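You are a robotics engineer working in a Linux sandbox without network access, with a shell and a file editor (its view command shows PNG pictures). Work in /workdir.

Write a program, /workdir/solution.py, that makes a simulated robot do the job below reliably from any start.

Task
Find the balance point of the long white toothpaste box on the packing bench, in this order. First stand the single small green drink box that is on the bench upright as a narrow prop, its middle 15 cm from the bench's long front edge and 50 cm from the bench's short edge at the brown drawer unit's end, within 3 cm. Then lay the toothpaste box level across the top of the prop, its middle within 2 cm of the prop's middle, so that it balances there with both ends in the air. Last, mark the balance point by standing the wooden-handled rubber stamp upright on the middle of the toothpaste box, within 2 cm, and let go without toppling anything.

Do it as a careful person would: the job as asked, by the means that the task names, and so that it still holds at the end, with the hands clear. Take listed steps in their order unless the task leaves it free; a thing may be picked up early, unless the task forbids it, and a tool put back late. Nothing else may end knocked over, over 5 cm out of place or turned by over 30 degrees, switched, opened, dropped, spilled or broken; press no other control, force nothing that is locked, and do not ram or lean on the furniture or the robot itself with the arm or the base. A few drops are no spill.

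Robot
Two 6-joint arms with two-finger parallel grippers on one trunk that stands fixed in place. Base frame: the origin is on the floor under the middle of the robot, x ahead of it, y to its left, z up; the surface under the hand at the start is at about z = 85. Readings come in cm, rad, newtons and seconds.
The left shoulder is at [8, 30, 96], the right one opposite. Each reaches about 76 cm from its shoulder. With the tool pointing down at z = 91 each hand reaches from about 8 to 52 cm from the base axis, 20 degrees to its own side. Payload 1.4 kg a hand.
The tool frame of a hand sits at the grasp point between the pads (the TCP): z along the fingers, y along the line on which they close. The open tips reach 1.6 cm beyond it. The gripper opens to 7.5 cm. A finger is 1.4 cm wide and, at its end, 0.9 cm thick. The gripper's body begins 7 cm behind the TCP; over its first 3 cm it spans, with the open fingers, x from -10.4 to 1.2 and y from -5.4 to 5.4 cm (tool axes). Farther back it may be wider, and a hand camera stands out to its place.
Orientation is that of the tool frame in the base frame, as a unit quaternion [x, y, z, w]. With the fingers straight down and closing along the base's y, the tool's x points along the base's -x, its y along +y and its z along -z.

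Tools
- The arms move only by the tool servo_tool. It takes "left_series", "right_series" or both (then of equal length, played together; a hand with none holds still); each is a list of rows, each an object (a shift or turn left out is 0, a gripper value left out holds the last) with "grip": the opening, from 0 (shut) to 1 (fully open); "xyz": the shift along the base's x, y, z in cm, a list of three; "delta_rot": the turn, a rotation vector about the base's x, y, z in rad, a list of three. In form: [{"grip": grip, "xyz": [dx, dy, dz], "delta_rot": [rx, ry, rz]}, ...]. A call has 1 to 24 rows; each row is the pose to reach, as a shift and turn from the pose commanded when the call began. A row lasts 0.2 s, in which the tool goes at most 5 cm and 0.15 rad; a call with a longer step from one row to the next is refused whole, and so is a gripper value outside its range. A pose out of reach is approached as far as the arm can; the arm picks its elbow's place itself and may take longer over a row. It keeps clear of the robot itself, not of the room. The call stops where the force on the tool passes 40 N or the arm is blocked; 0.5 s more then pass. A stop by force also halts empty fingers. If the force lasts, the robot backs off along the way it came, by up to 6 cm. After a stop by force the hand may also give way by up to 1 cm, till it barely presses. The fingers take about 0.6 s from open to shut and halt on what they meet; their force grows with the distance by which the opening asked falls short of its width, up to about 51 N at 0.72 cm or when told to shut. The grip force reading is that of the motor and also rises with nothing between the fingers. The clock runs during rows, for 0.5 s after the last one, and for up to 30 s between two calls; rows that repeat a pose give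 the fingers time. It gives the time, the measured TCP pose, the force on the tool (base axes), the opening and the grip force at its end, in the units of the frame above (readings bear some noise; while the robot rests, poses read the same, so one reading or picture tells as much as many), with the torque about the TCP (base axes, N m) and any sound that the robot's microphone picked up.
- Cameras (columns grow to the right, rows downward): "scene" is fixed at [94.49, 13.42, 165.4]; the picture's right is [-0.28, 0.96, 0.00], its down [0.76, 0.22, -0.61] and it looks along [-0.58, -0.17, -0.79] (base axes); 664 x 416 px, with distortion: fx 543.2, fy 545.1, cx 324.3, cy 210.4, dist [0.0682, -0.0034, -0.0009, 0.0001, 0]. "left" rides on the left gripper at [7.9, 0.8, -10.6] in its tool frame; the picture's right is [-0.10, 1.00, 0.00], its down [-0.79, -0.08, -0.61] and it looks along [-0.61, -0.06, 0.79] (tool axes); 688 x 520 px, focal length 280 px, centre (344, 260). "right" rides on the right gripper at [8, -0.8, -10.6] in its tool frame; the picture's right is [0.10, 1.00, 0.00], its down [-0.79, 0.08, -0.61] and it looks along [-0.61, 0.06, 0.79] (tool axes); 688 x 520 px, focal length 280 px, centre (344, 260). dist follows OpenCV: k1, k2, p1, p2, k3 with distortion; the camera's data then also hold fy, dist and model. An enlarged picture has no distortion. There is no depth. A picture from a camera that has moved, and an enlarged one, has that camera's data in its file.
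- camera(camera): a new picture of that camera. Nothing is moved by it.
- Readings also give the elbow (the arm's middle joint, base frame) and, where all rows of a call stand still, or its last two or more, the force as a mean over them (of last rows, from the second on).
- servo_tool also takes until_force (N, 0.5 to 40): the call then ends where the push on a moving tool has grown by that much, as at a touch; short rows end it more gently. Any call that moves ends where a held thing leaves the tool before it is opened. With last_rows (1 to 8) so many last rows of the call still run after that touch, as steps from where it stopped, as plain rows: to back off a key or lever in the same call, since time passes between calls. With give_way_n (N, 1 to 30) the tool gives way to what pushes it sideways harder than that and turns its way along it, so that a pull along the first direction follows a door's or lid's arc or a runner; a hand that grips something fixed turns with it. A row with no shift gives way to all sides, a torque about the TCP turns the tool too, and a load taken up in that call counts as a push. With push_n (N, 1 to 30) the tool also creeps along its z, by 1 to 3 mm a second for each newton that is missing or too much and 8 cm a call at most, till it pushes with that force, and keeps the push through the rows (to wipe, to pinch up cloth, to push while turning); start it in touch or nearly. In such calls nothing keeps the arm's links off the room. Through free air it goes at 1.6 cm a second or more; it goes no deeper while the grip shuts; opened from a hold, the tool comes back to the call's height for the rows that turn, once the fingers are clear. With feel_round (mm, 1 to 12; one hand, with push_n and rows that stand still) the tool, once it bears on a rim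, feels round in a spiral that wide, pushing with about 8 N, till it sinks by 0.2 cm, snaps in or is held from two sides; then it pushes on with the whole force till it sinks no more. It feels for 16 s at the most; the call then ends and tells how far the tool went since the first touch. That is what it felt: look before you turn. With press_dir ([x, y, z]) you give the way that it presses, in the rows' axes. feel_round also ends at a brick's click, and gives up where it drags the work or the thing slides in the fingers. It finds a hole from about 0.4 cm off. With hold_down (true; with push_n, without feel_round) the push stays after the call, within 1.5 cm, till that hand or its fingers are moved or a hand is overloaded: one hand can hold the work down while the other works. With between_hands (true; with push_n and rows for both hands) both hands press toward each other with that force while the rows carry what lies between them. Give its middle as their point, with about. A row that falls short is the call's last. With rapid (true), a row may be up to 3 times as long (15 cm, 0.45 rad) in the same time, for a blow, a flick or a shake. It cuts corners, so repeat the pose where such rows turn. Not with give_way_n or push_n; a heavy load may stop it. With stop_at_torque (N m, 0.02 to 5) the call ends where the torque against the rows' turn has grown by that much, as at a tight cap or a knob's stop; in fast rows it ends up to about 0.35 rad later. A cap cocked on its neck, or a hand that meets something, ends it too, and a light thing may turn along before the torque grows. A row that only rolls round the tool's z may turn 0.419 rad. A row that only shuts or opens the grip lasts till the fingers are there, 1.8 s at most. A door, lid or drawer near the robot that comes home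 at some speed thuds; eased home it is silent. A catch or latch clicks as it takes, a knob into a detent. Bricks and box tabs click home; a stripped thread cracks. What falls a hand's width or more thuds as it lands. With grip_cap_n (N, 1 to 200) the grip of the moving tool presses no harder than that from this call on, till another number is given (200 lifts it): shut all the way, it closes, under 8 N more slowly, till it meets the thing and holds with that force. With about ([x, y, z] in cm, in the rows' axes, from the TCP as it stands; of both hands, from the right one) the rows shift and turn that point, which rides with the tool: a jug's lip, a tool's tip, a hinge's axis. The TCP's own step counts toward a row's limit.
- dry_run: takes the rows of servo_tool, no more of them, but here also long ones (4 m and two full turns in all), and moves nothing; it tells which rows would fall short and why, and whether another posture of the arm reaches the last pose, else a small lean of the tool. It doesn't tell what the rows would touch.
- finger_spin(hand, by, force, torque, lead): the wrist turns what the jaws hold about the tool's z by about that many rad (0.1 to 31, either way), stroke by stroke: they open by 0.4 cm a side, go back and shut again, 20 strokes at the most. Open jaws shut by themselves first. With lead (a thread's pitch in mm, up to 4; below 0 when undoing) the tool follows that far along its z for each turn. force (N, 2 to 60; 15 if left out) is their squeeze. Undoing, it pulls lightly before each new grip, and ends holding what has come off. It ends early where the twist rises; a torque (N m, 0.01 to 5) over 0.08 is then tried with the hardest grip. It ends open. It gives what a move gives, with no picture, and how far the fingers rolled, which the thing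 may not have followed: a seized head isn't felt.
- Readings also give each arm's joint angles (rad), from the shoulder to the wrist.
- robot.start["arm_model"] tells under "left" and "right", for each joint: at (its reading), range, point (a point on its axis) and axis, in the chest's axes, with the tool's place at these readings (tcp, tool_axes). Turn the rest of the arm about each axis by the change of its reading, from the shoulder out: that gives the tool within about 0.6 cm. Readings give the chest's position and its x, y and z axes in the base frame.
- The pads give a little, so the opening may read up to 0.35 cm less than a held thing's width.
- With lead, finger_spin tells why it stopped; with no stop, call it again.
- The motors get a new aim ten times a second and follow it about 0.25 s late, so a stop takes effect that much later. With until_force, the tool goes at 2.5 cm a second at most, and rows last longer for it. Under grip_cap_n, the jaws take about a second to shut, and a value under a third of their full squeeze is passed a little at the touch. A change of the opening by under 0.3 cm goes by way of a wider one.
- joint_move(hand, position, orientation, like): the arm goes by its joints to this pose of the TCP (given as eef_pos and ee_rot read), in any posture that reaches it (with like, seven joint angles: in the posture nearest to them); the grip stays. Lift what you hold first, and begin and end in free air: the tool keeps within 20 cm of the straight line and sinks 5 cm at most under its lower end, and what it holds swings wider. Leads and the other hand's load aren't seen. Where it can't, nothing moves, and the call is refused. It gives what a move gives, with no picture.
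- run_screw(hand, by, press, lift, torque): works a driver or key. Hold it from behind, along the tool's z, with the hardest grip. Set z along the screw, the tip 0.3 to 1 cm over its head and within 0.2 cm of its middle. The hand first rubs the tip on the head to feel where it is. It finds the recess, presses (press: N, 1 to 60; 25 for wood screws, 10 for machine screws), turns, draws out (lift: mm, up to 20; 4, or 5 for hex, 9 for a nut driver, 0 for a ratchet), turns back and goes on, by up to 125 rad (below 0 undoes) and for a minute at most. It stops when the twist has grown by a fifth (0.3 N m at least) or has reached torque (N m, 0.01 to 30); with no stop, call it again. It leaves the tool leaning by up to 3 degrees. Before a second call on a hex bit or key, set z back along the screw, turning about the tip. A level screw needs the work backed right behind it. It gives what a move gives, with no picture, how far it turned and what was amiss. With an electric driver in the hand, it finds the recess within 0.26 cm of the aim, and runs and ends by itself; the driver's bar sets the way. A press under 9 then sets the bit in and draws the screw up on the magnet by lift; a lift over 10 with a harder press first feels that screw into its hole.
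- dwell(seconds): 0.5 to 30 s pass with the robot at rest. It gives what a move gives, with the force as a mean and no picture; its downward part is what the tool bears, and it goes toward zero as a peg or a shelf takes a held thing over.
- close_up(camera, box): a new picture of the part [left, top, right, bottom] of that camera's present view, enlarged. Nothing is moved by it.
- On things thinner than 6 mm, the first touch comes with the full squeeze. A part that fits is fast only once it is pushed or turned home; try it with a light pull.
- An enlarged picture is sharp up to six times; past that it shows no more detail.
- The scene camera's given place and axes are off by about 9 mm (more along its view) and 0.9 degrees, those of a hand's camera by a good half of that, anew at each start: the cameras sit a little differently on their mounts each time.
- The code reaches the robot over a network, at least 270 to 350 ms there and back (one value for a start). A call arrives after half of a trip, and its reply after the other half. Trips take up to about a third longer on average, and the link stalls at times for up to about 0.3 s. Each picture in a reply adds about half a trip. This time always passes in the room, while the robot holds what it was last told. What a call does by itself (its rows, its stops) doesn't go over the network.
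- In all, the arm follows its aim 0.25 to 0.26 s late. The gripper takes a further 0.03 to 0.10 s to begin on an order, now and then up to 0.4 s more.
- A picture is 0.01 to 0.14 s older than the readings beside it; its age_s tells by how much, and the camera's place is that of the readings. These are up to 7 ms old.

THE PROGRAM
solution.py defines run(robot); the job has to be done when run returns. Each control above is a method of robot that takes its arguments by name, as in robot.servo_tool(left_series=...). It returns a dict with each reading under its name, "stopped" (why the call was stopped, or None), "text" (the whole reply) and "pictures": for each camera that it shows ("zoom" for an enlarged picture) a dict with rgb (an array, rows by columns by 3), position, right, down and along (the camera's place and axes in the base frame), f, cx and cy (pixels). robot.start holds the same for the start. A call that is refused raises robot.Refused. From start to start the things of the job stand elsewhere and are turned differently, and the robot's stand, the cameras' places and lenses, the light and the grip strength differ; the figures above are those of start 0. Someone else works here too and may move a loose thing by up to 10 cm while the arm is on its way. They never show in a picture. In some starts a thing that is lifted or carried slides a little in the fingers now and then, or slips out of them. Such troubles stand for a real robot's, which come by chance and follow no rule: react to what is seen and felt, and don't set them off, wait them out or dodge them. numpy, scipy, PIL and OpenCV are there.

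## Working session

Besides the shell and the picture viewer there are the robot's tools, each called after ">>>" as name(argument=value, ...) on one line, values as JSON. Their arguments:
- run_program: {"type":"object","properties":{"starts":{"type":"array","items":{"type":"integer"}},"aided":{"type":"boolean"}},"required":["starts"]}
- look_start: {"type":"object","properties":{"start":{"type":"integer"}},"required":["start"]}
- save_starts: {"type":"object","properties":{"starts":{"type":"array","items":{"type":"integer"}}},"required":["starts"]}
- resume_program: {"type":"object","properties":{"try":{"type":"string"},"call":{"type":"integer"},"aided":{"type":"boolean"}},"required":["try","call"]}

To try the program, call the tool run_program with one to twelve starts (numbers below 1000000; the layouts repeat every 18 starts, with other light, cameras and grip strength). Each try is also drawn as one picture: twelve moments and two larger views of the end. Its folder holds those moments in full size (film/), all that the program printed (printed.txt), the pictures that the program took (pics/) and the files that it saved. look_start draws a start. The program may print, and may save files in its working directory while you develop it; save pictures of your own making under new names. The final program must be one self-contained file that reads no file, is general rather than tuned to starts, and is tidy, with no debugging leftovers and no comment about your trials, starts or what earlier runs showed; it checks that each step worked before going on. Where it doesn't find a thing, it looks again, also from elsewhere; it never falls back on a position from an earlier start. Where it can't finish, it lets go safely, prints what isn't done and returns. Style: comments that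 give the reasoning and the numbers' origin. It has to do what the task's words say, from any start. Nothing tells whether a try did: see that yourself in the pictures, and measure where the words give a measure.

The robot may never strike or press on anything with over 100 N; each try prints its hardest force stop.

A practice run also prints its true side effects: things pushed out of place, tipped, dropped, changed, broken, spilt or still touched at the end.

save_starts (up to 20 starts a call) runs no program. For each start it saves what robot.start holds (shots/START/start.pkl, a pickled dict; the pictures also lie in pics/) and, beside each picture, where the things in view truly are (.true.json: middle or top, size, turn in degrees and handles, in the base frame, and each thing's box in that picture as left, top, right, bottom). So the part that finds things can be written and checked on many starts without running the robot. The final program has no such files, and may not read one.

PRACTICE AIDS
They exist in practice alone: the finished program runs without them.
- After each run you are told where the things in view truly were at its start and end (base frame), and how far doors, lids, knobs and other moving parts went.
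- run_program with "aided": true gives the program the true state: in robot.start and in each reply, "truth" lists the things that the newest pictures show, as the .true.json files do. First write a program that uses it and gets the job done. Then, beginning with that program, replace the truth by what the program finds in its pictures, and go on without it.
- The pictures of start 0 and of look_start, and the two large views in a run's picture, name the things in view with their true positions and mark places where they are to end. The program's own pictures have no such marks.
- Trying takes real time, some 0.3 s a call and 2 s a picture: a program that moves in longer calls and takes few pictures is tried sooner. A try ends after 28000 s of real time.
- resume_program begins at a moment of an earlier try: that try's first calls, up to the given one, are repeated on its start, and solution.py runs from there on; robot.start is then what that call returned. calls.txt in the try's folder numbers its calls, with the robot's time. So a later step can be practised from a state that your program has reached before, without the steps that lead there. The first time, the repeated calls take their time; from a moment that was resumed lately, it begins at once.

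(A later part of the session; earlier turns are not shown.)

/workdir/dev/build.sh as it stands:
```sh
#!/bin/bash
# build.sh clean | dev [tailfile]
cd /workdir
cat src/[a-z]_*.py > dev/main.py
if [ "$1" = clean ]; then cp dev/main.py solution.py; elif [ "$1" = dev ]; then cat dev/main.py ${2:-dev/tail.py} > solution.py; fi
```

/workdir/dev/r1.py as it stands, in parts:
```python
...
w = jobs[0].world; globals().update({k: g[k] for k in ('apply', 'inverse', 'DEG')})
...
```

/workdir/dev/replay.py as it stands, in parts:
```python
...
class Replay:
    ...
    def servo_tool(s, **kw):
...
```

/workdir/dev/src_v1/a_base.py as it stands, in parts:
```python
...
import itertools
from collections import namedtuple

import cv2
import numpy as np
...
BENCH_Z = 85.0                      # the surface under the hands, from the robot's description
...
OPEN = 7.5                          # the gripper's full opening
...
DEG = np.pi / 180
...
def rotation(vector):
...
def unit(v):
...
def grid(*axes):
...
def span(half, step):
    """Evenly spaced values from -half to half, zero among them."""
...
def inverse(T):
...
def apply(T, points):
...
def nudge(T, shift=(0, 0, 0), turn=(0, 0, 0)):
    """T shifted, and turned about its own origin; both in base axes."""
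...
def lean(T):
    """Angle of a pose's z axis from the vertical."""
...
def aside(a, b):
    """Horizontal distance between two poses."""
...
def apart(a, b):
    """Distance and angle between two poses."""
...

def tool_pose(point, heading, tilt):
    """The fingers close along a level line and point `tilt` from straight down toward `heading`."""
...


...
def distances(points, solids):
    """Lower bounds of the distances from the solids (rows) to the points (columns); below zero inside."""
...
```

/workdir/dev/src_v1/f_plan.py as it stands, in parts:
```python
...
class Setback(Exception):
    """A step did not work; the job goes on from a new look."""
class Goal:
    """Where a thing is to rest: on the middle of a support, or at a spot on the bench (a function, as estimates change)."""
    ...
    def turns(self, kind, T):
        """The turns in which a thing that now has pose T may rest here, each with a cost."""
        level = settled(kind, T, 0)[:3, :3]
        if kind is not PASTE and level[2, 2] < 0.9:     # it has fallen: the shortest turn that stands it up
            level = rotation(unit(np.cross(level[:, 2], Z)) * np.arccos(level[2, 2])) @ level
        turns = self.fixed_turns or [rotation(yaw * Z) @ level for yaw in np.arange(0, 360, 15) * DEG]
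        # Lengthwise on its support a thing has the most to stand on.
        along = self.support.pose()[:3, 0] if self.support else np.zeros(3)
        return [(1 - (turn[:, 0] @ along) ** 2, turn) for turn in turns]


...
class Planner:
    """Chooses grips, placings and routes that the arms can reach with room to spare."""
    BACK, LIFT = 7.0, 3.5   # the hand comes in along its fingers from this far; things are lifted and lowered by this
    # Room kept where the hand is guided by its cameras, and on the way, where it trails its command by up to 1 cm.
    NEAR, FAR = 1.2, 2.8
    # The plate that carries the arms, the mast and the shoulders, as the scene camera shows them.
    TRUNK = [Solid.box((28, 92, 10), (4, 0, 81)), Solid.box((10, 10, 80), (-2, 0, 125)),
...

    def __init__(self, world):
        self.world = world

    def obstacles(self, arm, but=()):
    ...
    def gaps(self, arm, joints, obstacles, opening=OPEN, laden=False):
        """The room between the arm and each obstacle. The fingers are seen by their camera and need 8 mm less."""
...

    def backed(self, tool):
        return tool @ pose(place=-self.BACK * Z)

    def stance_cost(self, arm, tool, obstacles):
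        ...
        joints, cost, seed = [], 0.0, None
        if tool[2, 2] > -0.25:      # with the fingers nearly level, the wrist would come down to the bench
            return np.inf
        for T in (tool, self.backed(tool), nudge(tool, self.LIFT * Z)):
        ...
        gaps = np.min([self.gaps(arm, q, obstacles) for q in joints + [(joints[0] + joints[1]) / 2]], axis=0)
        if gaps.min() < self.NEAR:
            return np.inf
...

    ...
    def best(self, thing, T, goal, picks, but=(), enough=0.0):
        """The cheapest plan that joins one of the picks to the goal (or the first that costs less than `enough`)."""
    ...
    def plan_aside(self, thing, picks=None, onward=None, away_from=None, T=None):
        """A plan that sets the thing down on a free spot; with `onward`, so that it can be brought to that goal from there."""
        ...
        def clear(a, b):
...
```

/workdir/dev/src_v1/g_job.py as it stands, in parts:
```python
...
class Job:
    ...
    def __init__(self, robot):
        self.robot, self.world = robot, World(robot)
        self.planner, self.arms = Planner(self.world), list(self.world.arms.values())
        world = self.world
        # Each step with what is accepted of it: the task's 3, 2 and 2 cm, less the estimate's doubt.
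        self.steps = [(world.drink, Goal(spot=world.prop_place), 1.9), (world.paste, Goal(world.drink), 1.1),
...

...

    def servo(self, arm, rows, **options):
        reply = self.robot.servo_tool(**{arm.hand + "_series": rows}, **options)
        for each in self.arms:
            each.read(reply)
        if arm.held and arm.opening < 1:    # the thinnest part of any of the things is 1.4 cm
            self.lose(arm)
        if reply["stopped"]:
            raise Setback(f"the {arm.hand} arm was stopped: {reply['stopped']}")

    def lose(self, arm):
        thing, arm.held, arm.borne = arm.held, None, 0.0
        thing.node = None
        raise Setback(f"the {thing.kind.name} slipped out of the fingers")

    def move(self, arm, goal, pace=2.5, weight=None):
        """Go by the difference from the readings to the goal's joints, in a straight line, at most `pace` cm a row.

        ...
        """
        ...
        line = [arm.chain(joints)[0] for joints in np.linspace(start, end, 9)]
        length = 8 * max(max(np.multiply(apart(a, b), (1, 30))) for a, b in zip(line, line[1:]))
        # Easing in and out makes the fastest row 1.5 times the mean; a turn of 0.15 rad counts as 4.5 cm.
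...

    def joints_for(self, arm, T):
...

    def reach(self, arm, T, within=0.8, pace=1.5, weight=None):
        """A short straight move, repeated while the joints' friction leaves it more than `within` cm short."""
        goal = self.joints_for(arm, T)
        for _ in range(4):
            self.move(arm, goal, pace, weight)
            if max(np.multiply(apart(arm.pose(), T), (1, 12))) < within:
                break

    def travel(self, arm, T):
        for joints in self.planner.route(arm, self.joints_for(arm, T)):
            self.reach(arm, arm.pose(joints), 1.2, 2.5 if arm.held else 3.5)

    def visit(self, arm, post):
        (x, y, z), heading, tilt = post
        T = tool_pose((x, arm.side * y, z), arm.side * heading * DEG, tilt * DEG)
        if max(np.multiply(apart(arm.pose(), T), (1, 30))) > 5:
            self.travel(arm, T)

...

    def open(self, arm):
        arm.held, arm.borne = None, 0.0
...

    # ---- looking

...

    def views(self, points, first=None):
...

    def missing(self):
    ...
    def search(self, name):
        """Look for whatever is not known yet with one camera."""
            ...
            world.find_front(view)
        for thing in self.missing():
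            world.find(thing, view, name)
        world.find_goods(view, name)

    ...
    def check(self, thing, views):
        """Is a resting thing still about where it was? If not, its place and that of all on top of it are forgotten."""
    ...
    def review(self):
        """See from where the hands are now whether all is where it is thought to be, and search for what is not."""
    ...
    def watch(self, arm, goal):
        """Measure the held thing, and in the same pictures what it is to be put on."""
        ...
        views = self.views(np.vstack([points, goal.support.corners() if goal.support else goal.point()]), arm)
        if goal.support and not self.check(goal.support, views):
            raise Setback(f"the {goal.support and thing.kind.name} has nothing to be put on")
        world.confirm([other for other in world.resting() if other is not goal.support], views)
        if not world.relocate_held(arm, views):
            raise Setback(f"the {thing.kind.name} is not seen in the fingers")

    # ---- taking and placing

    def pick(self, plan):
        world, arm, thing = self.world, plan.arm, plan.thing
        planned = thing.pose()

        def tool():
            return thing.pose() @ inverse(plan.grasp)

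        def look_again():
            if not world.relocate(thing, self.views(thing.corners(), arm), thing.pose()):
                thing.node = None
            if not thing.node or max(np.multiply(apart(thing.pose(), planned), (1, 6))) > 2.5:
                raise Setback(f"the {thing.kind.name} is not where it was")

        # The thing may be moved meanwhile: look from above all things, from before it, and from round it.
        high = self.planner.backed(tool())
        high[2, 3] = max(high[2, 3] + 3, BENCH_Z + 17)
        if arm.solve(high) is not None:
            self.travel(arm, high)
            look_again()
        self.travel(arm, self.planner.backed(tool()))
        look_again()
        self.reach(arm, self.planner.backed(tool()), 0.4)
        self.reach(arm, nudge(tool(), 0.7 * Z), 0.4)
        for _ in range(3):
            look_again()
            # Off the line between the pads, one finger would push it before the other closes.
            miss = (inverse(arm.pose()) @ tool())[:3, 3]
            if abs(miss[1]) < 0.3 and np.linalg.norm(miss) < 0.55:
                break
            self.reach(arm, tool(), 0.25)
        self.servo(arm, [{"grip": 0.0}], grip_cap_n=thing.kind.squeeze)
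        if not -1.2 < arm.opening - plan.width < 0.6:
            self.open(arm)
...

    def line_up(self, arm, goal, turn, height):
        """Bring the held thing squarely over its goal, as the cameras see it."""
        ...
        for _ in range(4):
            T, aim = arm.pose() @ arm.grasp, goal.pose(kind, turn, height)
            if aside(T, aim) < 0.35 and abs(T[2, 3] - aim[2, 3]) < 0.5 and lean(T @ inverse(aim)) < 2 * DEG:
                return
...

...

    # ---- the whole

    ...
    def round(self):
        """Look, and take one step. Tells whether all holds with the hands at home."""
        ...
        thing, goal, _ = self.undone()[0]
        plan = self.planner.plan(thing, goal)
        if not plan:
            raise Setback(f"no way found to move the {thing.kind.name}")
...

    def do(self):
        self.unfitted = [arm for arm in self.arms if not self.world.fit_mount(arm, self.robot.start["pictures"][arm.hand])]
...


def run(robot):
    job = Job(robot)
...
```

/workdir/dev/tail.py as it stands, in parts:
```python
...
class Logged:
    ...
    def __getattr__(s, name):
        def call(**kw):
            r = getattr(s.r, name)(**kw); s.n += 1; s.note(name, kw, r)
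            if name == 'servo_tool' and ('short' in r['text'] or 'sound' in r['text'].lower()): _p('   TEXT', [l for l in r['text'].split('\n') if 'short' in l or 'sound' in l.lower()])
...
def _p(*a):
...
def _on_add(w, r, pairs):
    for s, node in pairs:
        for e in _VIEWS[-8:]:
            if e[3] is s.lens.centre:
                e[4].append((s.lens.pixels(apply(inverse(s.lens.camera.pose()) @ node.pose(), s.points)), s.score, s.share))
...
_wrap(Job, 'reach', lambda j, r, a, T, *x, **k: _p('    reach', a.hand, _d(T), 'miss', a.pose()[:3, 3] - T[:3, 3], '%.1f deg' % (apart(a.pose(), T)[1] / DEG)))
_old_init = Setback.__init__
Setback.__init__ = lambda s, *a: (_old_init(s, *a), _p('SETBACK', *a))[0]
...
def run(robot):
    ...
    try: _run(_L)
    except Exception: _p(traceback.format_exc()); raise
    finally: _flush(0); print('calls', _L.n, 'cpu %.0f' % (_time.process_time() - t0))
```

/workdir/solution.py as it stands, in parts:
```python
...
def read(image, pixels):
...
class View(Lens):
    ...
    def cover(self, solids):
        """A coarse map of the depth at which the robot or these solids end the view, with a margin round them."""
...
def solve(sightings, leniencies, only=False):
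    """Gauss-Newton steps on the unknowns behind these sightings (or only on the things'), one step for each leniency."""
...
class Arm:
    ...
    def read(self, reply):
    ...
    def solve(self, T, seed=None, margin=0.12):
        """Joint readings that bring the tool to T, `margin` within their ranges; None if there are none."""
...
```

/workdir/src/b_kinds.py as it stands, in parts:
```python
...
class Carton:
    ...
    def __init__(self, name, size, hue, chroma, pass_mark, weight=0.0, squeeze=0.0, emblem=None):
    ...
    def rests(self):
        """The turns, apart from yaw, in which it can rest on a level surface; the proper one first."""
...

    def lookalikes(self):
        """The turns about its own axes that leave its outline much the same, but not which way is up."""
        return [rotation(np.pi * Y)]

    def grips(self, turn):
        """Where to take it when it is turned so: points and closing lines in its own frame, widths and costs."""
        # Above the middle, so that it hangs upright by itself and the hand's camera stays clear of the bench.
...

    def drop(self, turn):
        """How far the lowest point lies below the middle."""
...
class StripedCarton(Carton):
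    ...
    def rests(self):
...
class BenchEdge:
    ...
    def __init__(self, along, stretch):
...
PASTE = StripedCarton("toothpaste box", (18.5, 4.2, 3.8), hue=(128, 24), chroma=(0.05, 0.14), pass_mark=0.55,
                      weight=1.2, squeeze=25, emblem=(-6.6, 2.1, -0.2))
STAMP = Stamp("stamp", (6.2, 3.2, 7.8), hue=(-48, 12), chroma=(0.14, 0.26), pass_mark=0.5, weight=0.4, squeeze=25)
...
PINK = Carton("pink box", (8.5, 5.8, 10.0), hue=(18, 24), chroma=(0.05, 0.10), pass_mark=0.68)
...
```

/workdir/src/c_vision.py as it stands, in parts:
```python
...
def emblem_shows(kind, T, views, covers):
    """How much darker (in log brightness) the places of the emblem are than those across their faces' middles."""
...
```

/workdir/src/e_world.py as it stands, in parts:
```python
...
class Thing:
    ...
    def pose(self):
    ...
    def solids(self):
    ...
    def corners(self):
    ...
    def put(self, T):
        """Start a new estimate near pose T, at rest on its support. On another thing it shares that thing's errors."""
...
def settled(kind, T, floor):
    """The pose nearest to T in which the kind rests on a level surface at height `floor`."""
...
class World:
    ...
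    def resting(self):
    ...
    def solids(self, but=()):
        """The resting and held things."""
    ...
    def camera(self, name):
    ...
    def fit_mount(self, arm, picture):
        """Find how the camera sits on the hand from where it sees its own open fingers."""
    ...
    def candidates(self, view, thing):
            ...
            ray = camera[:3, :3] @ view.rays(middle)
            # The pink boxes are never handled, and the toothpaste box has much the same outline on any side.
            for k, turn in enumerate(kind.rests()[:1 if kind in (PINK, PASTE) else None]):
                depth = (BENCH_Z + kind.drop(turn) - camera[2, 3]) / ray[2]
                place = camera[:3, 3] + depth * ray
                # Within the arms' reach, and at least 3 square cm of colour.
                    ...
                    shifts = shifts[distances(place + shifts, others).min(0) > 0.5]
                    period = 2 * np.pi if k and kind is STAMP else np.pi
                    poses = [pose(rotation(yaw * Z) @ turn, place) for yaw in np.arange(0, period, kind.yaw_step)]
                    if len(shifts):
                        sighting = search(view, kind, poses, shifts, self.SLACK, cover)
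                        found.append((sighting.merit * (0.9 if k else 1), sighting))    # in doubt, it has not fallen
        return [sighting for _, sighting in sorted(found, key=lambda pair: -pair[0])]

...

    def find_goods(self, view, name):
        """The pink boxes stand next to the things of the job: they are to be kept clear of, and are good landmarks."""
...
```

```bash
cd /workdir; python - <<'E'
def sub(path, old, new):
    s = open(path).read(); assert s.count(old) == 1, (path, s.count(old), old[:60]); open(path, 'w').write(s.replace(old, new))
def between(path, a, b, new):
    s = open(path).read(); i = s.index(a); j = s.index(b, i) if b else len(s); open(path, 'w').write(s[:i] + new + s[j:])
K, W, P, J = 'src/b_kinds.py', 'src/e_world.py', 'src/f_plan.py', 'src/g_job.py'

sub(K, '''    def lookalikes(self):
        """The turns about''', '''    def outlines(self):
        """For each way of resting that has an outline of its own, the turns to be tried in a search."""
        return [[rotation(yaw * Z) @ turn for yaw in np.arange(0, np.pi, self.yaw_step)] for turn in self.rests()]

    def lookalikes(self):
        """The turns about''')
sub(K, '''    def lookalikes(self):
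        return [rotation(k * np''', '''    def outlines(self):
        return super().outlines()[:1]   # its section is nearly square

    def lookalikes(self):
        return [rotation(k * np''')
sub(K, '''    def grips(self, turn):
        # The knob''', '''    def outlines(self):
        upright, *lying = super().outlines()    # lying, its handle may point either way
        return [upright] + [turns + [rotation(np.pi * Z) @ turn for turn in turns] for turns in lying]

    def grips(self, turn):
        # The knob''')
sub(K, "weight=1.2, squeeze=25", "weight=1.2, squeeze=35")
between(W, "            # The pink boxes are never handled", "                place = camera", '''            for k, turns in enumerate(kind.outlines()[:1 if kind is PINK else None]):     # these are never handled
                depth = (BENCH_Z + kind.drop(turns[0]) - camera[2, 3]) / ray[2]
''')
between(W, "                    period = 2", "                        found.append((sighting.merit", '''                    if len(shifts):
                        sighting = search(view, kind, [pose(turn, place) for turn in turns], shifts, self.SLACK, cover)
''')
sub(W, '''    def find_goods(self''', '''    def find_on(self, thing, support, views):
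        """Search the top of a support, where a thing may have stayed when it slipped."""
        kind, top = thing.kind, np.r_[support.pose()[:2, 3], support.top()]
        poses = [pose(turn, top + kind.drop(turn) * Z) for turns in kind.outlines() for turn in turns]
        T, found = self.agreed(kind, views, [view.cover(self.solids()) for view in views], poses[0], poses,
                               grid(span(3, 0.5), span(3, 0.5), [0]), self.SLACK)
        thing.support = support
        return len(found) > 1 and self.relocate(thing, views, settled(kind, T, top[2]))

    def find_goods(self''')

sub(P, '''        level = settled(kind, T, 0)[:3, :3]
        if kind is not PASTE and level[2, 2] < 0.9:     # it has fallen: the shortest turn that stands it up
            level = rotation(unit(np.cross(level[:, 2], Z)) * np.arccos(level[2, 2])) @ level
        turns = self.fixed_turns or [rotation(yaw * Z) @ level for yaw in np.arange(0, 360, 15) * DEG]
        # Lengthwise on its support a thing has the most to stand on.
        along = self.support.pose()[:3, 0] if self.support else np.zeros(3)
        return [(1 - (turn[:, 0] @ along) ** 2, turn) for turn in turns]
''', '''        if self.fixed_turns:
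            return [(0.0, turn) for turn in self.fixed_turns]
        level = settled(kind, T, 0)[:3, :3]
        # If it has fallen, the shortest turn stands it up. At a pinch the toothpaste box will balance on its side.
        ways = [(0, rotation(unit(np.cross(level[:, 2], Z)) * lean(level)) @ level)]
        ways += [(25, level)] * int(kind is PASTE and level[2, 2] < 0.9)
        turns = [(cost, rotation(yaw * Z) @ turn) for cost, turn in ways for yaw in np.arange(0, 360, 15) * DEG]
        # Lengthwise on its support a thing has the most to stand on.
        along = self.support.pose()[:3, 0] if self.support else np.zeros(3)
        return [(cost + 1 - (turn[:, 0] @ along) ** 2, turn) for cost, turn in turns]
''')
sub(P, '''    # Room kept where the hand is guided by its cameras, and on the way, where it trails its command by up to 1 cm.
    NEAR, FAR = 1.2, 2.8
''', '''    FAR = 2.8               # the room kept on the way, where the hand trails its command by up to 1 cm
''')
sub(P, '''    def __init__(self, world):
        self.world = world
''', '''    def __init__(self, world, near):
        self.world, self.near = world, near     # near: the room kept where the cameras guide the hand
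''')
s = open(P).read(); open(P, 'w').write(s.replace('self.NEAR', 'self.near'))
sub(P, '''    def backed(self, tool):
''', '''    def room_at(self, arm, tool):
        """The least room round the open hand and its arm with the tool at this pose; none if that is out of reach."""
        joints = arm.solve(tool, arm.joints)
        return -np.inf if joints is None else self.gaps(arm, joints, self.obstacles(arm)).min()

    def backed(self, tool):
''')
sub(P, '''        if tool[2, 2] > -0.25:      # with the fingers nearly level, the wrist would come down to the bench
''', '''        if tool[2, 3] - 15 * tool[2, 2] < BENCH_Z + 6:      # the gripper's motor would come down to the bench
''')

between(J, "        self.planner, self.arms =", "        world = self.world\n", '''        self.arms = list(self.world.arms.values())
        # The cameras guide the hand to about 3 mm; the close planner is for when the usual room cannot be had.
        self.planner, self.close_planner = Planner(self.world, 1.2), Planner(self.world, 0.5)
''')
between(J, "    def servo(self", "    def move(self", '''    def servo(self, arm, rows, **options):
        reply = self.robot.servo_tool(**{arm.hand + "_series": rows}, **options)
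        stopped = reply["stopped"]
        if stopped:     # the command falls back to where the arm is; time for the fingers to shut if they are empty
            reply, arm.borne = self.robot.dwell(seconds=1.5), 0.0
        for each in self.arms:
            each.read(reply)
        if arm.held and arm.opening < 1:    # the thinnest part of any of the things is 1.4 cm
            thing, arm.held, arm.borne = arm.held, None, 0.0
            thing.node = None
            raise Setback(f"the {thing.kind.name} slipped out of the fingers")
        if stopped:
            raise Setback(f"the {arm.hand} arm was stopped: {stopped}")

''')
between(J, "    def reach(self", "    def travel(self", '''    def reach(self, arm, T, within=0.8, pace=1.5, weight=None):
        """A straight move, repeated while the joints' friction leaves it more than `within` cm short."""
        goal, push = self.joints_for(arm, T), 0
        for repeat in range(4):
            self.move(arm, goal, pace, weight)
            miss, push = off_by(arm.pose(), T, 12), push + goal - arm.joints
            if miss < within:
                return
            if repeat and miss > 1.5:   # friction alone holds the tool back by about 1 cm
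                self.move(arm, arm.joints - push)
                raise Setback(f"the {arm.hand} hand met something")

''')
sub(J, "max(max(np.multiply(apart(a, b), (1, 30))) for a, b", "max(off_by(a, b, 30) for a, b")
sub(J, "if max(np.multiply(apart(arm.pose(), T), (1, 30))) > 5:", "if off_by(arm.pose(), T, 30) > 5:")
between(J, "    def open(self", "    # ---- looking", '''    def release(self, arm):
        """Open the hand and draw it back along its fingers; where there is no room for that, straight up."""
        arm.held, arm.borne = None, 0.0
        self.servo(arm, [{"grip": 1.0}])
        ways = self.planner.backed(arm.pose()), nudge(arm.pose(), Planner.BACK * Z)
        self.reach(arm, max(ways, key=lambda T: min(self.planner.room_at(arm, T), 0.3)))

''')
sub(J, '''        for thing in self.missing():
            world.find(thing, view, name)
''', '''        for below, thing in zip([None] + world.stack, world.stack):
            if not thing.node and world.end and below in world.resting():
                world.find_on(thing, below, self.views(below.pose()[:3, 3] + grid((-9, 9), (-9, 9), (0, 12))))
            if not thing.node:
                world.find(thing, view, name)
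''')
between(J, "        if goal.support and not self.check", "    def line_up(", '''        if goal.support and not self.check(goal.support, views):
            raise Setback(f"what the {thing.kind.name} is to be put on is not where it was")
        world.confirm([other for other in world.resting() if other is not goal.support], views)
        # On the bench it can be set down by feel.
        if not world.relocate_held(arm, views) and goal.support:
            raise Setback(f"the {thing.kind.name} is not seen in the fingers")

    # ---- taking and placing

    def aim(self, plan, planned):
        """Look at the thing again, as it may be moved at any time, and give the tool's pose for taking it."""
        thing = plan.thing
        if not self.world.relocate(thing, self.views(thing.corners(), plan.arm), thing.pose()):
            thing.node = None
        if not thing.node or off_by(thing.pose(), planned, 6) > 2.5:
            raise Setback(f"the {thing.kind.name} is not where it was")
        return thing.pose() @ inverse(plan.grasp)

    def approach(self, plan, planned):
        """Bring the open hand before the thing, with a look from above all things first."""
        arm, backed = plan.arm, self.planner.backed
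        tool = planned @ inverse(plan.grasp)
        high = backed(tool)
        high[2, 3] = max(high[2, 3] + 3, BENCH_Z + 17)
        if self.planner.room_at(arm, high) > Planner.FAR:
            self.travel(arm, high)
            tool = self.aim(plan, planned)
        self.travel(arm, backed(tool))
        for _ in range(2):
            tool = self.aim(plan, planned)
            if off_by(arm.pose(), backed(tool), 12) < 0.6:
                break
            self.reach(arm, backed(tool), 0.4)
        return tool

    def pick(self, plan):
        arm, thing, planned = plan.arm, plan.thing, plan.thing.pose()
        tool = self.approach(plan, planned)
        try:
            self.reach(arm, nudge(tool, 0.7 * Z), 0.4)
            for _ in range(3):
                tool = self.aim(plan, planned)
                # Off the line between the pads, one finger would push it before the other closes.
                miss = (inverse(arm.pose()) @ tool)[:3, 3]
                if abs(miss[1]) < 0.3 and np.linalg.norm(miss) < 0.55:
                    break
                self.reach(arm, tool, 0.25)
            self.servo(arm, [{"grip": 0.0}], grip_cap_n=thing.kind.squeeze)
            if not -1.2 < arm.opening - plan.width < 0.6:
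                raise Setback(f"the fingers did not close on the {thing.kind.name}")
        except Setback:
            self.release(arm)
            raise
        arm.held, arm.seat, arm.grasp = thing, plan.grasp, inverse(arm.pose()) @ thing.pose()
        thing.support = None
        self.reach(arm, nudge(arm.pose(), Planner.LIFT * Z), weight=thing.kind.weight)

''')
between(J, "        T, aim = arm.pose() @ arm.grasp, goal.pose(kind, turn, height)\n        if aside(T, aim) > 0.8", "    # ---- the whole", '''        if not self.squarely_over(arm, goal, turn):
            raise Setback(f"the {kind.name} would not line up with its place")

    def squarely_over(self, arm, goal, turn):
        """Would the held thing stay if let go here? The drink box, the least steady, falls when it leans by 18 degrees."""
        T, aim = arm.pose() @ arm.grasp, goal.pose(arm.held.kind, turn)
        return aside(T, aim) < (0.9 if goal.support else 1.5) and lean(T @ inverse(aim)) < 7 * DEG

    def lower(self, arm, goal, turn):
        """Sink in small steps till the hand stalls. The force reading cannot tell a touch; the soft arm's lag can."""
        kind, pressed = arm.held.kind, 0.0
        while True:
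            aim, before = goal.pose(kind, turn) @ inverse(arm.grasp), arm.pose()[2, 3]
            gap = before - aim[2, 3]
            # The arm gives 1 to 2 N a cm, so this is a push of about 1 N; away from the goal, lag may be mere friction.
            if pressed > (0.45 if gap < 0.3 else 1.4):
                return
            if gap < -1.5:
                raise Setback(f"the {kind.name} met nothing to rest on")
            aim[2, 3] = before - 0.5
            self.move(arm, self.joints_for(arm, aim))
            pressed = max(0.0, pressed + arm.pose()[2, 3] - aim[2, 3])

    def place(self, arm, goal, turn):
        thing, last_gap = arm.held, np.inf
        self.travel(arm, goal.pose(thing.kind, turn, Planner.LIFT) @ inverse(arm.grasp))
        self.watch(arm, goal)
        self.line_up(arm, goal, turn, 2.5)
        self.line_up(arm, goal, turn, 1.0)
        for _ in range(4):
            self.lower(arm, goal, turn)
            # Let the support take most of the weight, or the arm would spring up while the fingers open.
            self.move(arm, arm.joints, weight=0.3 * thing.kind.weight)
            self.watch(arm, goal)
            T = arm.pose() @ arm.grasp
            gap = T[2, 3] - goal.pose(thing.kind, turn)[2, 3]
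            if not self.squarely_over(arm, goal, turn):
                self.reach(arm, nudge(arm.pose(), 1.5 * Z), weight=thing.kind.weight)
                self.watch(arm, goal)
                self.line_up(arm, goal, turn, 1.0)
                gap = np.inf
            elif gap < 0.3 or last_gap - 0.15 < gap < 1:    # it is seen to rest, or a second push gets it no lower
                thing.support = goal.support
                thing.put(T)
                return self.release(arm)
            last_gap = gap
        raise Setback(f"the {thing.kind.name} would not come to rest")

    def as_held(self, arm):
        """Measure how the thing sits in the fingers, and give its pose and the one pick that is left to plan with."""
        self.world.relocate_held(arm, self.views(apply(arm.pose() @ arm.grasp, arm.held.kind.skin), arm))
        return arm.pose() @ arm.grasp, [(0, arm, arm.grasp, 0)]

    def carry_out(self, plan):
        self.pick(plan)
        T, picks = self.as_held(plan.arm)
        plan = self.close_planner.best(plan.thing, T, plan.goal, picks) or plan
        self.place(plan.arm, plan.goal, plan.turn)

    def free_hand(self, arm):
        """Put down what the hand still holds after a setback, and leave the fingers open."""
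        thing = arm.held
        if thing:
            points = apply(arm.pose() @ arm.grasp, thing.kind.skin)
            if distances(points, self.planner.obstacles(arm)).min() < 2:
                self.reach(arm, nudge(arm.pose(), 2.5 * Z), weight=thing.kind.weight)
            self.review()
            T, picks = self.as_held(arm)
            plan = self.close_planner.plan_aside(thing, picks, T=T)
            if not plan:
                raise Setback(f"no place to put the {thing.kind.name} down")
            self.place(arm, plan.goal, plan.turn)
        elif arm.opening < OPEN - 0.3:
            self.release(arm)

    def set_down_here(self, arm):
        """The last resort: lower the held thing onto whatever is under it."""
        if arm.held:
            T = arm.pose() @ arm.grasp
            with suppress(Setback):
                self.lower(arm, Goal(spot=np.r_[T[:2, 3], BENCH_Z].copy), T[:3, :3])
            if arm.held:
                arm.held.node = None
            self.release(arm)

''')
sub(J, "plan = self.planner.plan(thing, goal)\n", "plan = self.planner.plan(thing, goal) or self.close_planner.plan(thing, goal)\n")
between(J, "    def do(self)", "def run(", '''    def attempt(self, step, *arguments):
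        try:
            return step(*arguments)
        except (Setback, self.robot.Refused) as setback:
            print("Setback:", setback)
            return False

    def rise(self, arm):
        """The hands begin among the things, which are not known yet: straight up first."""
        self.move(arm, self.joints_for(arm, nudge(arm.pose(), 9 * Z)))

    def do(self):
        self.unfitted = [arm for arm in self.arms if not self.world.fit_mount(arm, self.robot.start["pictures"][arm.hand])]
        for arm in self.arms:
            self.attempt(self.rise, arm)
        self.attempt(self.go_home)
        if any(self.attempt(self.round) for _ in range(self.ROUNDS)):
            return
        for arm in self.arms:
            self.attempt(self.free_hand, arm)
            self.attempt(self.set_down_here, arm)
        self.attempt(self.review)
        self.attempt(self.go_home)


''')
sub('src/a_base.py', "from collections import namedtuple\n", "from collections import namedtuple\nfrom contextlib import suppress\n")
sub('src/a_base.py', '''def tool_pose(''', '''def off_by(a, b, lever):
    """The distance between two poses, or what the turn between them makes at `lever` cm if that is more."""
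    return max(np.multiply(apart(a, b), (1, lever)))


def tool_pose(''')

T = 'dev/tail.py'
sub(T, "            r = getattr(s.r, name)(**kw); s.n += 1;", "            if s.n > 520: raise RuntimeError('call cap')\n            r = getattr(s.r, name)(**kw); s.n += 1;")
sub(T, "    for s, node in pairs:\n", "    for s, node in pairs:\n        if s not in w.sightings: _p('    DROPPED', getattr(getattr(s.lens.camera, 'arm', None), 'hand', 'scene'), getattr(s.kind, 'name', 'edge'), '%.2f/%.2f' % (s.score, s.share)); s.score = -s.score\n")
sub(T, "_old_init = ", "_old_es = emblem_shows; _ES = []\ndef emblem_shows(*a):\n    r = _old_es(*a); _ES.append(round(float(r), 2)); return r\n_wrap(World, 'relocate', lambda w, r, *a, **k: (_ES and _p('     emblem', _ES), _ES.clear()))\n_old_init = ")
E
grep -n "Planner(" dev/t_plan.py; dev/build.sh dev; export OMP_NUM_THREADS=1 OPENBLAS_NUM_THREADS=1; (for a in 012_start9 012_start14; do echo $a 19 /workdir/solution.py; done) | xargs -P1 -L1 sh -c 'python dev/r1.py $0 $1 $2 | sed -n "1p;\$p"; grep -v reach /tmp/rp/trace.txt | cut -c1-150'
```

```text
5:    w=World(Fake(st)); P=Planner(w)
calls 18 cpu 32
[-0.23 -0.23 -0.09] [-0.16 -0.11  0.18] [array([-0.1 ,  0.14, -0.32,  2.92, -0.55,  1.05]), array([ 0.44,  1.13, -0.15,  3.09,  1.33,  1.17])] None
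[  5  14s]   front (33.8 0.0 85.0 y0 l0.0)
[  6  14s]   relocate drink box (58.4 -9.8 91.2 y44 l0.0) s0.80 true [59.5, -11.0, 91.2] y-136.0 t0 err [-1.1   1.15  0.05]
[  7  14s]   relocate toothpaste box (53.5 26.5 86.9 y44 l0.0) s0.84 true [55.4, 23.6, 86.9] y-137.0 t0 err [-1.87  2.86 -0.  ]
[  7  14s]      emblem [-0.0, 0.0, 0.54]
[  8  14s]   relocate stamp (49.6 -8.2 88.9 y155 l0.1) s0.79 true [51.0, -9.9, 88.9] y-22.0 t0 err [-1.44  1.75  0.  ]
[  8  14s]   relocate pink box (70.7 12.1 90.0 y81 l0.0) s0.77
[  8  14s]   relocate pink box (69.0 28.6 90.0 y93 l0.0) s0.85
[  8  14s]   relocate pink box FAILED
[  8  14s] review 
        drink box (58.1 -9.4 91.2 y44 l0.1) n1 true [59.5, -11.0, 91.2] y-136.0 t0 err [-1.35  1.63  0.05] 
        toothpaste box (53.7 26.0 86.9 y44 l0.0) n1 true [55.4, 23.6, 86.9] y-137.0 t0 err [-1.71  2.44 -0.  ] 
        stamp (49.7 -8.5 88.9 y155 l0.1) n1 true [51.0, -9.9, 88.9] y-22.0 t0 err [-1.32  1.41  0.  ] None
[  9  14s]     DROPPED left toothpaste box 0.85/0.47
[ 10  14s]   calibrate left True [-0.17  0.13 -0.62  3.22 -0.27  1.23] [ 0.14 -0.21 -0.11] [-0.06 -0.18  0.43]
[ 13  14s]   calibrate right True [ 0.35  1.14 -0.16  3.24  1.25  0.95] [-0.21 -0.22 -0.07] [-0.15 -0.11  0.26]
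[ 16  51s]   end [58.6] None
[ 18  62s] Traceback (most recent call last):
  File "/workdir/solution.py", line 1798, in run
    try: _run(_L)
         ~~~~^^^^
  File "/workdir/solution.py", line 1711, in run
    job.do()
    ~~~~~~^^
  File "/workdir/solution.py", line 1700, in do
    if any(self.attempt(self.round) for _ in range(self.ROUNDS)):
       ~~~^^^^^^^^^^^^^^^^^^^^^^^^^^^^^^^^^^^^^^^^^^^^^^^^^^^^^^
  File "/workdir/solution.py", line 1700, in <genexpr>
    if any(self.attempt(self.round) for _ in range(self.ROUNDS)):
           ~~~~~~~~~~~~^^^^^^^^^^^^
  File "/workdir/solution.py", line 1686, in attempt
    return step(*arguments)
  File "/workdir/solution.py", line 1674, in round
    self.survey()
    ~~~~~~~~~~~^^
  File "/workdir/solution.py", line 1464, in survey
    self.visit(left, post)
    ~~~~~~~~~~^^^^^^^^^^^^
  File "/workdir/solution.py", line 1399, in visit
    self.travel(arm, T)
    ~~~~~~~~~~~^^^^^^^^
  File "/workdir/solution.py", line 1393, in travel
    ~~~~~~~~~~^^^^^^^^^^^^^^^^^^^^^^^^^^^^^^^^^^^^^^^^^^^^^^^^^^^^^^
  File "/workdir/solution.py", line 1753, in new
    r = old(self, *a, **k)
    self.move(arm, arm.joints - push)
    ~~~~~~~~~^^^^^^^^^^^^^^^^^^^^^^^^
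  File "/workdir/solution.py", line 1370, in move
    self.servo(arm, [{"xyz": (T[:3, 3] - origin[:3, 3]).tolist(),
    ~~~~~~~~~~^^^^^^^^^^^^^^^^^^^^^^^^^^^^^^^^^^^^^^^^^^^^^^^^^^^
                      "delta_rot": rotvec(T[:3, :3] @ origin[:3, :3].T).tolist()} for T in poses[first + 1:first + 25]])
                      ^^^^^^^^^^^^^^^^^^^^^^^^^^^^^^^^^^^^^^^^^^^^^^^^^^^^^^^^^^^^^^^^^^^^^^^^^^^^^^^^^^^^^^^^^^^^^^^^^^
  File "/workdir/solution.py", line 1342, in servo
    reply = self.robot.servo_tool(**{arm.hand + "_series": rows}, **options)
  File "/workdir/solution.py", line 1736, in call
    r = getattr(s.r, name)(**kw); s.n += 1; s.note(name, kw, r)
  File "/workdir/dev/replay.py", line 24, in servo_tool
    if s.n >= len(s.log): raise End
                          ^^^^^^^^^
replay.End

calls 19 cpu 30
[-0.39  0.21  0.64] [ 0.2   0.93 -0.39] [array([-0.03,  0.18, -0.62, -0.37, -1.55, -1.5 ]), array([ 0.03,  0.38, -0.92,  0.27,  1.81, -1.29])] [45.54  8.3  85.  ]
[  5  15s]   front (33.5 0.0 85.0 y0 l0.0)
[  6  15s]   relocate drink box (55.9 3.1 91.2 y97 l0.0) s0.76 true [54.4, 4.3, 91.2] y97.0 t0 err [ 1.47 -1.2   0.05]
[  7  15s]   relocate toothpaste box (48.4 25.7 86.9 y110 l0.1) s0.77 true [47.5, 26.4, 86.9] y-71.0 t0 err [ 0.87 -0.7  -0.  ]
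[  7  15s]      emblem [0.02, -0.02, 0.0]
[  8  15s]   relocate stamp (42.0 -3.1 88.9 y28 l0.0) s0.87 true [41.2, -2.2, 88.9] y-151.0 t0 err [ 0.75 -0.89 -0.  ]
[  8  15s]   relocate pink box (66.1 25.3 90.0 y93 l0.1) s0.83
[  8  15s]   relocate pink box FAILED
[  8  15s] review 
        drink box (55.1 3.4 91.2 y97 l0.0) n1 true [54.4, 4.3, 91.2] y97.0 t0 err [ 0.71 -0.88  0.05] 
        toothpaste box (48.2 25.5 86.9 y110 l0.1) n1 true [47.5, 26.4, 86.9] y-71.0 t0 err [ 0.71 -0.93 -0.  ] 
        stamp (42.1 -3.2 88.9 y28 l0.0) n1 true [41.2, -2.2, 88.9] y-151.0 t0 err [ 0.86 -1.01 -0.  ] None
[ 10  15s]   calibrate left True [ 0.29  0.02 -0.41 -0.74 -1.43 -0.86] [0.13 0.09 0.67] [0.21 1.14 0.1 ]
[ 11  15s]   relocate pink box (67.1 9.4 90.0 y81 l0.1) l0.90
[ 11  15s]   relocate pink box FAILED
[ 11  15s]   relocate pink box FAILED
[ 13  15s]   calibrate right True [-0.19  0.52 -1.13  0.46  1.71 -1.61] [-0.11  0.27  0.61] [ 0.15  1.07 -0.2 ]
[ 14  15s]   relocate pink box FAILED
[ 16  53s]   end [58.3] None
[ 18  58s]   end [58.3, 58.3] [45.54  8.3  85.  ]
[ 19  65s] PLAN drink box left cost 2.7 tilt 55 to [45.54  8.3  85.  ]
[ 19  65s] Traceback (most recent call last):
  File "/workdir/solution.py", line 1798, in run
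    try: _run(_L)
         ~~~~^^^^
  File "/workdir/solution.py", line 1711, in run
    job.do()
    ~~~~~~^^
  File "/workdir/solution.py", line 1700, in do
    if any(self.attempt(self.round) for _ in range(self.ROUNDS)):
       ~~~^^^^^^^^^^^^^^^^^^^^^^^^^^^^^^^^^^^^^^^^^^^^^^^^^^^^^^
  File "/workdir/solution.py", line 1700, in <genexpr>
    if any(self.attempt(self.round) for _ in range(self.ROUNDS)):
           ~~~~~~~~~~~~^^^^^^^^^^^^
  File "/workdir/solution.py", line 1686, in attempt
    return step(*arguments)
  File "/workdir/solution.py", line 1681, in round
    self.carry_out(plan)
    ~~~~~~~~~~~~~~^^^^^^
  File "/workdir/solution.py", line 1621, in carry_out
    self.pick(plan)
    ~~~~~~~~~^^^^^^
  File "/workdir/solution.py", line 1753, in new
    r = old(self, *a, **k)
  File "/workdir/solution.py", line 1538, in pick
    tool = self.approach(plan, planned)
  File "/workdir/solution.py", line 1526, in approach
    self.travel(arm, high)
    ~~~~~~~~~~~^^^^^^^^^^^
  File "/workdir/solution.py", line 1393, in travel
    ~~~~~~~~~~^^^^^^^^^^^^^^^^^^^^^^^^^^^^^^^^^^^^^^^^^^^^^^^^^^^^^^
  File "/workdir/solution.py", line 1753, in new
    r = old(self, *a, **k)
    self.move(arm, goal, pace, weight)
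    ~~~~~~~~~^^^^^^^^^^^^^^^^^^^^^^^^^
  File "/workdir/solution.py", line 1370, in move
    self.servo(arm, [{"xyz": (T[:3, 3] - origin[:3, 3]).tolist(),
    ~~~~~~~~~~^^^^^^^^^^^^^^^^^^^^^^^^^^^^^^^^^^^^^^^^^^^^^^^^^^^
                      "delta_rot": rotvec(T[:3, :3] @ origin[:3, :3].T).tolist()} for T in poses[first + 1:first + 25]])
                      ^^^^^^^^^^^^^^^^^^^^^^^^^^^^^^^^^^^^^^^^^^^^^^^^^^^^^^^^^^^^^^^^^^^^^^^^^^^^^^^^^^^^^^^^^^^^^^^^^^
  File "/workdir/solution.py", line 1342, in servo
    reply = self.robot.servo_tool(**{arm.hand + "_series": rows}, **options)
  File "/workdir/solution.py", line 1736, in call
    r = getattr(s.r, name)(**kw); s.n += 1; s.note(name, kw, r)
  File "/workdir/dev/replay.py", line 24, in servo_tool
    if s.n >= len(s.log): raise End
                          ^^^^^^^^^
replay.End
```

```bash
cd /workdir; sed -i "s/    except Exception: _p(traceback.format_exc()); raise/    except Exception as e: type(e).__name__ == 'End' or _p(traceback.format_exc()[-900:]); raise/" dev/tail.py; dev/build.sh dev
```

```text
(no output)
```

>>> run_program(starts=[9,10,14,17], aided=true)

```text
start 9: the program ran to its end; ended at 336 s after 189 calls; force stops 0; side effects: none; picture: runs/013_start9/film.png
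truly, at the start (base frame, cm): barley tea drink box middle [59.5, -11.0, 91.2], turned -136.0 degrees; packing bench top [72.5, -16.0, 85.0], turned -90.0 degrees; toothpaste box middle [55.4, 23.6, 86.9], turned -137.0 degrees; rubber stamp middle [51.0, -9.9, 88.9], turned -22.0 degrees; scale power switch middle [63.9, -26.2, 87.2], turned to -9.0 degrees (shut -9.0, open 9.0); pink tampon box middle [70.5, 26.0, 90.0], turned -87.0 degrees; bench scale middle [72.5, -32.0, 85.9], turned -90.0 degrees; goods-in card middle [70.5, -50.5, 85.0], turned -87.0 degrees; pink tampon box middle [72.0, 10.0, 90.0], turned -99.0 degrees; yellow pad pack middle [79.0, 42.0, 90.4], turned -76.0 degrees; yellow pad pack middle [84.0, 24.0, 90.4], turned -95.0 degrees
truly, at the end (base frame, cm): barley tea drink box middle [50.0, 9.5, 91.2]; packing bench top [72.5, -16.0, 85.0], turned -90.0 degrees; toothpaste box middle [50.0, 9.6, 99.3], turned 149.0 degrees; rubber stamp middle [50.4, 9.9, 105.1], turned -21.0 degrees; bench scale tare button middle [63.9, -37.5, 86.9], slid to -0.0 (shut 0.0, open 0.2); scale power switch middle [63.9, -26.2, 87.2], turned to -9.0 degrees (shut -9.0, open 9.0); pink tampon box middle [70.5, 26.0, 90.0], turned -87.0 degrees; bench scale middle [72.5, -32.0, 85.9], turned -90.0 degrees
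truly, parts that move: scale power switch turns from -9 (shut) to 9 (open) degrees: -9 at the start, -9 to -9 on the way, -9 at the end; bench scale tare button slides from 0 (shut) to 2 (open) mm: -0 at the start, -0 to -0 on the way, -0 at the end; printer power switch turns from -9 (shut) to 9 (open) degrees: -9 at the start, -9 to -9 on the way, -9 at the end; print key slides from 0 (shut) to 3 (open) mm: -0 at the start, -0 to -0 on the way, -0 at the end; reader clear key slides from 0 (shut) to 3 (open) mm: -0 at the start, -0 to -0 on the way, -0 at the end; printer lid latch slides from 0 (shut) to 7 (open) mm: -0 at the start, -0 to -0 on the way, -0 at the end; reader power switch turns from -9 (shut) to 9 (open) degrees: -9 at the start, -9 to -9 on the way, -9 at the end
Done: prop, toothpaste box and stamp stand.
calls 189 cpu 137

start 10: the program ran to its end; ended at 338 s after 175 calls; force stops 0; side effects: none; picture: runs/013_start10/film.png
truly, at the start (base frame, cm): barley tea drink box middle [52.7, 3.2, 91.2], turned -6.0 degrees; toothpaste box middle [46.3, 24.9, 86.9], turned 45.0 degrees; rubber stamp middle [41.8, -10.0, 88.9], turned 116.0 degrees; scale power switch middle [58.9, -26.2, 87.2], turned to -9.0 degrees (shut -9.0, open 9.0); pink tampon box middle [65.5, 26.0, 90.0], turned -87.0 degrees; bench scale middle [67.5, -32.0, 85.9], turned -90.0 degrees; goods-in card middle [65.5, -50.5, 85.0], turned -87.0 degrees; pink tampon box middle [67.0, 10.0, 90.0], turned -99.0 degrees; yellow pad pack middle [74.0, 42.0, 90.4], turned -76.0 degrees; yellow pad pack middle [79.0, 24.0, 90.4], turned -95.0 degrees
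truly, at the end (base frame, cm): barley tea drink box middle [45.2, 8.8, 91.2]; packing bench top [67.5, -16.0, 85.0], turned -90.0 degrees; toothpaste box middle [44.9, 8.5, 99.3], turned -29.0 degrees; rubber stamp middle [45.2, 8.7, 105.1], turned 177.0 degrees; bench scale tare button middle [58.9, -37.5, 86.9], slid to -0.0 (shut 0.0, open 0.2); scale power switch middle [58.9, -26.2, 87.2], turned to -9.0 degrees (shut -9.0, open 9.0); pink tampon box middle [65.5, 26.0, 90.0], turned -87.0 degrees; bench scale middle [67.5, -32.0, 85.9], turned -90.0 degrees; goods-in card middle [65.5, -50.5, 85.0], turned -87.0 degrees; yellow pad pack middle [74.0, 42.0, 90.4], turned -76.0 degrees
truly, parts that move: scale power switch turns from -9 (shut) to 9 (open) degrees: -9 at the start, -9 to -9 on the way, -9 at the end; bench scale tare button slides from 0 (shut) to 2 (open) mm: -0 at the start, -0 to -0 on the way, -0 at the end; reader power switch turns from -9 (shut) to 9 (open) degrees: -9 at the start, -9 to -9 on the way, -9 at the end; reader clear key slides from 0 (shut) to 3 (open) mm: -0 at the start, -0 to -0 on the way, -0 at the end
Done: prop, toothpaste box and stamp stand.
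calls 175 cpu 134

start 14: the program ran to its end; ended at 355 s after 183 calls; force stops 0; side effects: none; picture: runs/013_start14/film.png
truly, at the start (base frame, cm): barley tea drink box middle [54.4, 4.3, 91.2], turned 97.0 degrees; packing bench top [67.5, -16.0, 85.0], turned -90.0 degrees; toothpaste box middle [47.5, 26.4, 86.9], turned -71.0 degrees; rubber stamp middle [41.2, -2.2, 88.9], turned -151.0 degrees; scale power switch middle [58.9, -26.2, 87.2], turned to -9.0 degrees (shut -9.0, open 9.0); bench scale middle [67.5, -32.0, 85.9], turned -90.0 degrees; goods-in card middle [65.5, -50.5, 85.0], turned -87.0 degrees; pink tampon box middle [65.5, 26.0, 90.0], turned -87.0 degrees; pink tampon box middle [67.0, 10.0, 90.0], turned -99.0 degrees
truly, at the end (base frame, cm): barley tea drink box middle [45.2, 8.7, 91.2]; packing bench top [67.5, -16.0, 85.0], turned -90.0 degrees; toothpaste box middle [45.2, 8.8, 99.3], turned 4.0 degrees; rubber stamp middle [45.5, 8.6, 105.1], turned 180.0 degrees; scale power switch middle [58.9, -26.2, 87.2], turned to -9.0 degrees (shut -9.0, open 9.0); pink tampon box middle [65.5, 26.0, 90.0], turned -87.0 degrees; bench scale middle [67.5, -32.0, 85.9], turned -90.0 degrees; goods-in card middle [65.5, -50.5, 85.0], turned -87.0 degrees; yellow pad pack middle [74.0, 42.0, 90.4], turned -76.0 degrees; pink tampon box middle [67.0, 10.0, 90.0], turned -99.0 degrees
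truly, parts that move: scale power switch turns from -9 (shut) to 9 (open) degrees: -9 at the start, -9 to -9 on the way, -9 at the end; bench scale tare button slides from 0 (shut) to 2 (open) mm: -0 at the start, -0 to -0 on the way, -0 at the end; reader power switch turns from -9 (shut) to 9 (open) degrees: -9 at the start, -9 to -9 on the way, -9 at the end; reader clear key slides from 0 (shut) to 3 (open) mm: -0 at the start, -0 to -0 on the way, -0 at the end
Done: prop, toothpaste box and stamp stand.
calls 183 cpu 139

start 17: the program ran to its end; ended at 564 s after 201 calls; force stops 0; side effects: toothpaste box tipped; picture: runs/013_start17/film.png
truly, at the start (base frame, cm): barley tea drink box middle [59.2, -19.0, 91.2], turned 105.0 degrees; packing bench top [72.5, -26.0, 85.0], turned -90.0 degrees; toothpaste box middle [54.7, 15.0, 86.9], turned -130.0 degrees; rubber stamp middle [48.4, -12.5, 88.9], turned 148.0 degrees; pink tampon box middle [70.5, 16.0, 90.0], turned -87.0 degrees; yellow pad pack middle [79.0, 32.0, 90.4], turned -76.0 degrees; goods-in card middle [70.5, -60.5, 85.0], turned -87.0 degrees; pink tampon box middle [72.0, 0.0, 90.0], turned -99.0 degrees
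truly, at the end (base frame, cm): barley tea drink box middle [49.8, -1.9, 91.3]; packing bench top [72.5, -26.0, 85.0], turned -90.0 degrees; toothpaste box middle [55.3, -1.1, 93.8], turned 141.0 degrees; rubber stamp middle [48.4, -12.5, 88.9], turned 148.0 degrees; scale power switch middle [63.9, -36.2, 87.2], turned to -9.0 degrees (shut -9.0, open 9.0); bench scale middle [72.5, -42.0, 85.9], turned -90.0 degrees; pink tampon box middle [70.5, 16.0, 90.0], turned -87.0 degrees
truly, parts that move: scale power switch turns from -9 (shut) to 9 (open) degrees: -9 at the start, -9 to -9 on the way, -9 at the end; bench scale tare button slides from 0 (shut) to 2 (open) mm: -0 at the start, -0 to -0 on the way, -0 at the end; printer power switch turns from -9 (shut) to 9 (open) degrees: -9 at the start, -9 to -9 on the way, -9 at the end; reader power switch turns from -9 (shut) to 9 (open) degrees: -9 at the start, -9 to -9 on the way, -9 at the end; reader clear key slides from 0 (shut) to 3 (open) mm: -0 at the start, -0 to -0 on the way, -0 at the end; printer lid latch slides from 0 (shut) to 7 (open) mm: -0 at the start, -0 to -0 on the way, -0 at the end; print key slides from 0 (shut) to 3 (open) mm: -0 at the start, -0 to -0 on the way, -0 at the end
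Setback: the toothpaste box is not where it was
Setback: no way found to move the toothpaste box
Setback: no way found to move the toothpaste box
Setback: no way found to move the toothpaste box
Setback: no way found to move the toothpaste box
Setback: no way found to move the toothpaste box
Setback: no way found to move the toothpaste box
Setback: no way found to move the toothpaste box
Setback: no way found to move the toothpaste box
Setback: no way found to move the toothpaste box
Setback: no way found to move the toothpaste box
Setback: no way found to move the toothpaste box
Not done: the placing of the toothpaste box, the stamp
calls 201 cpu 366
```

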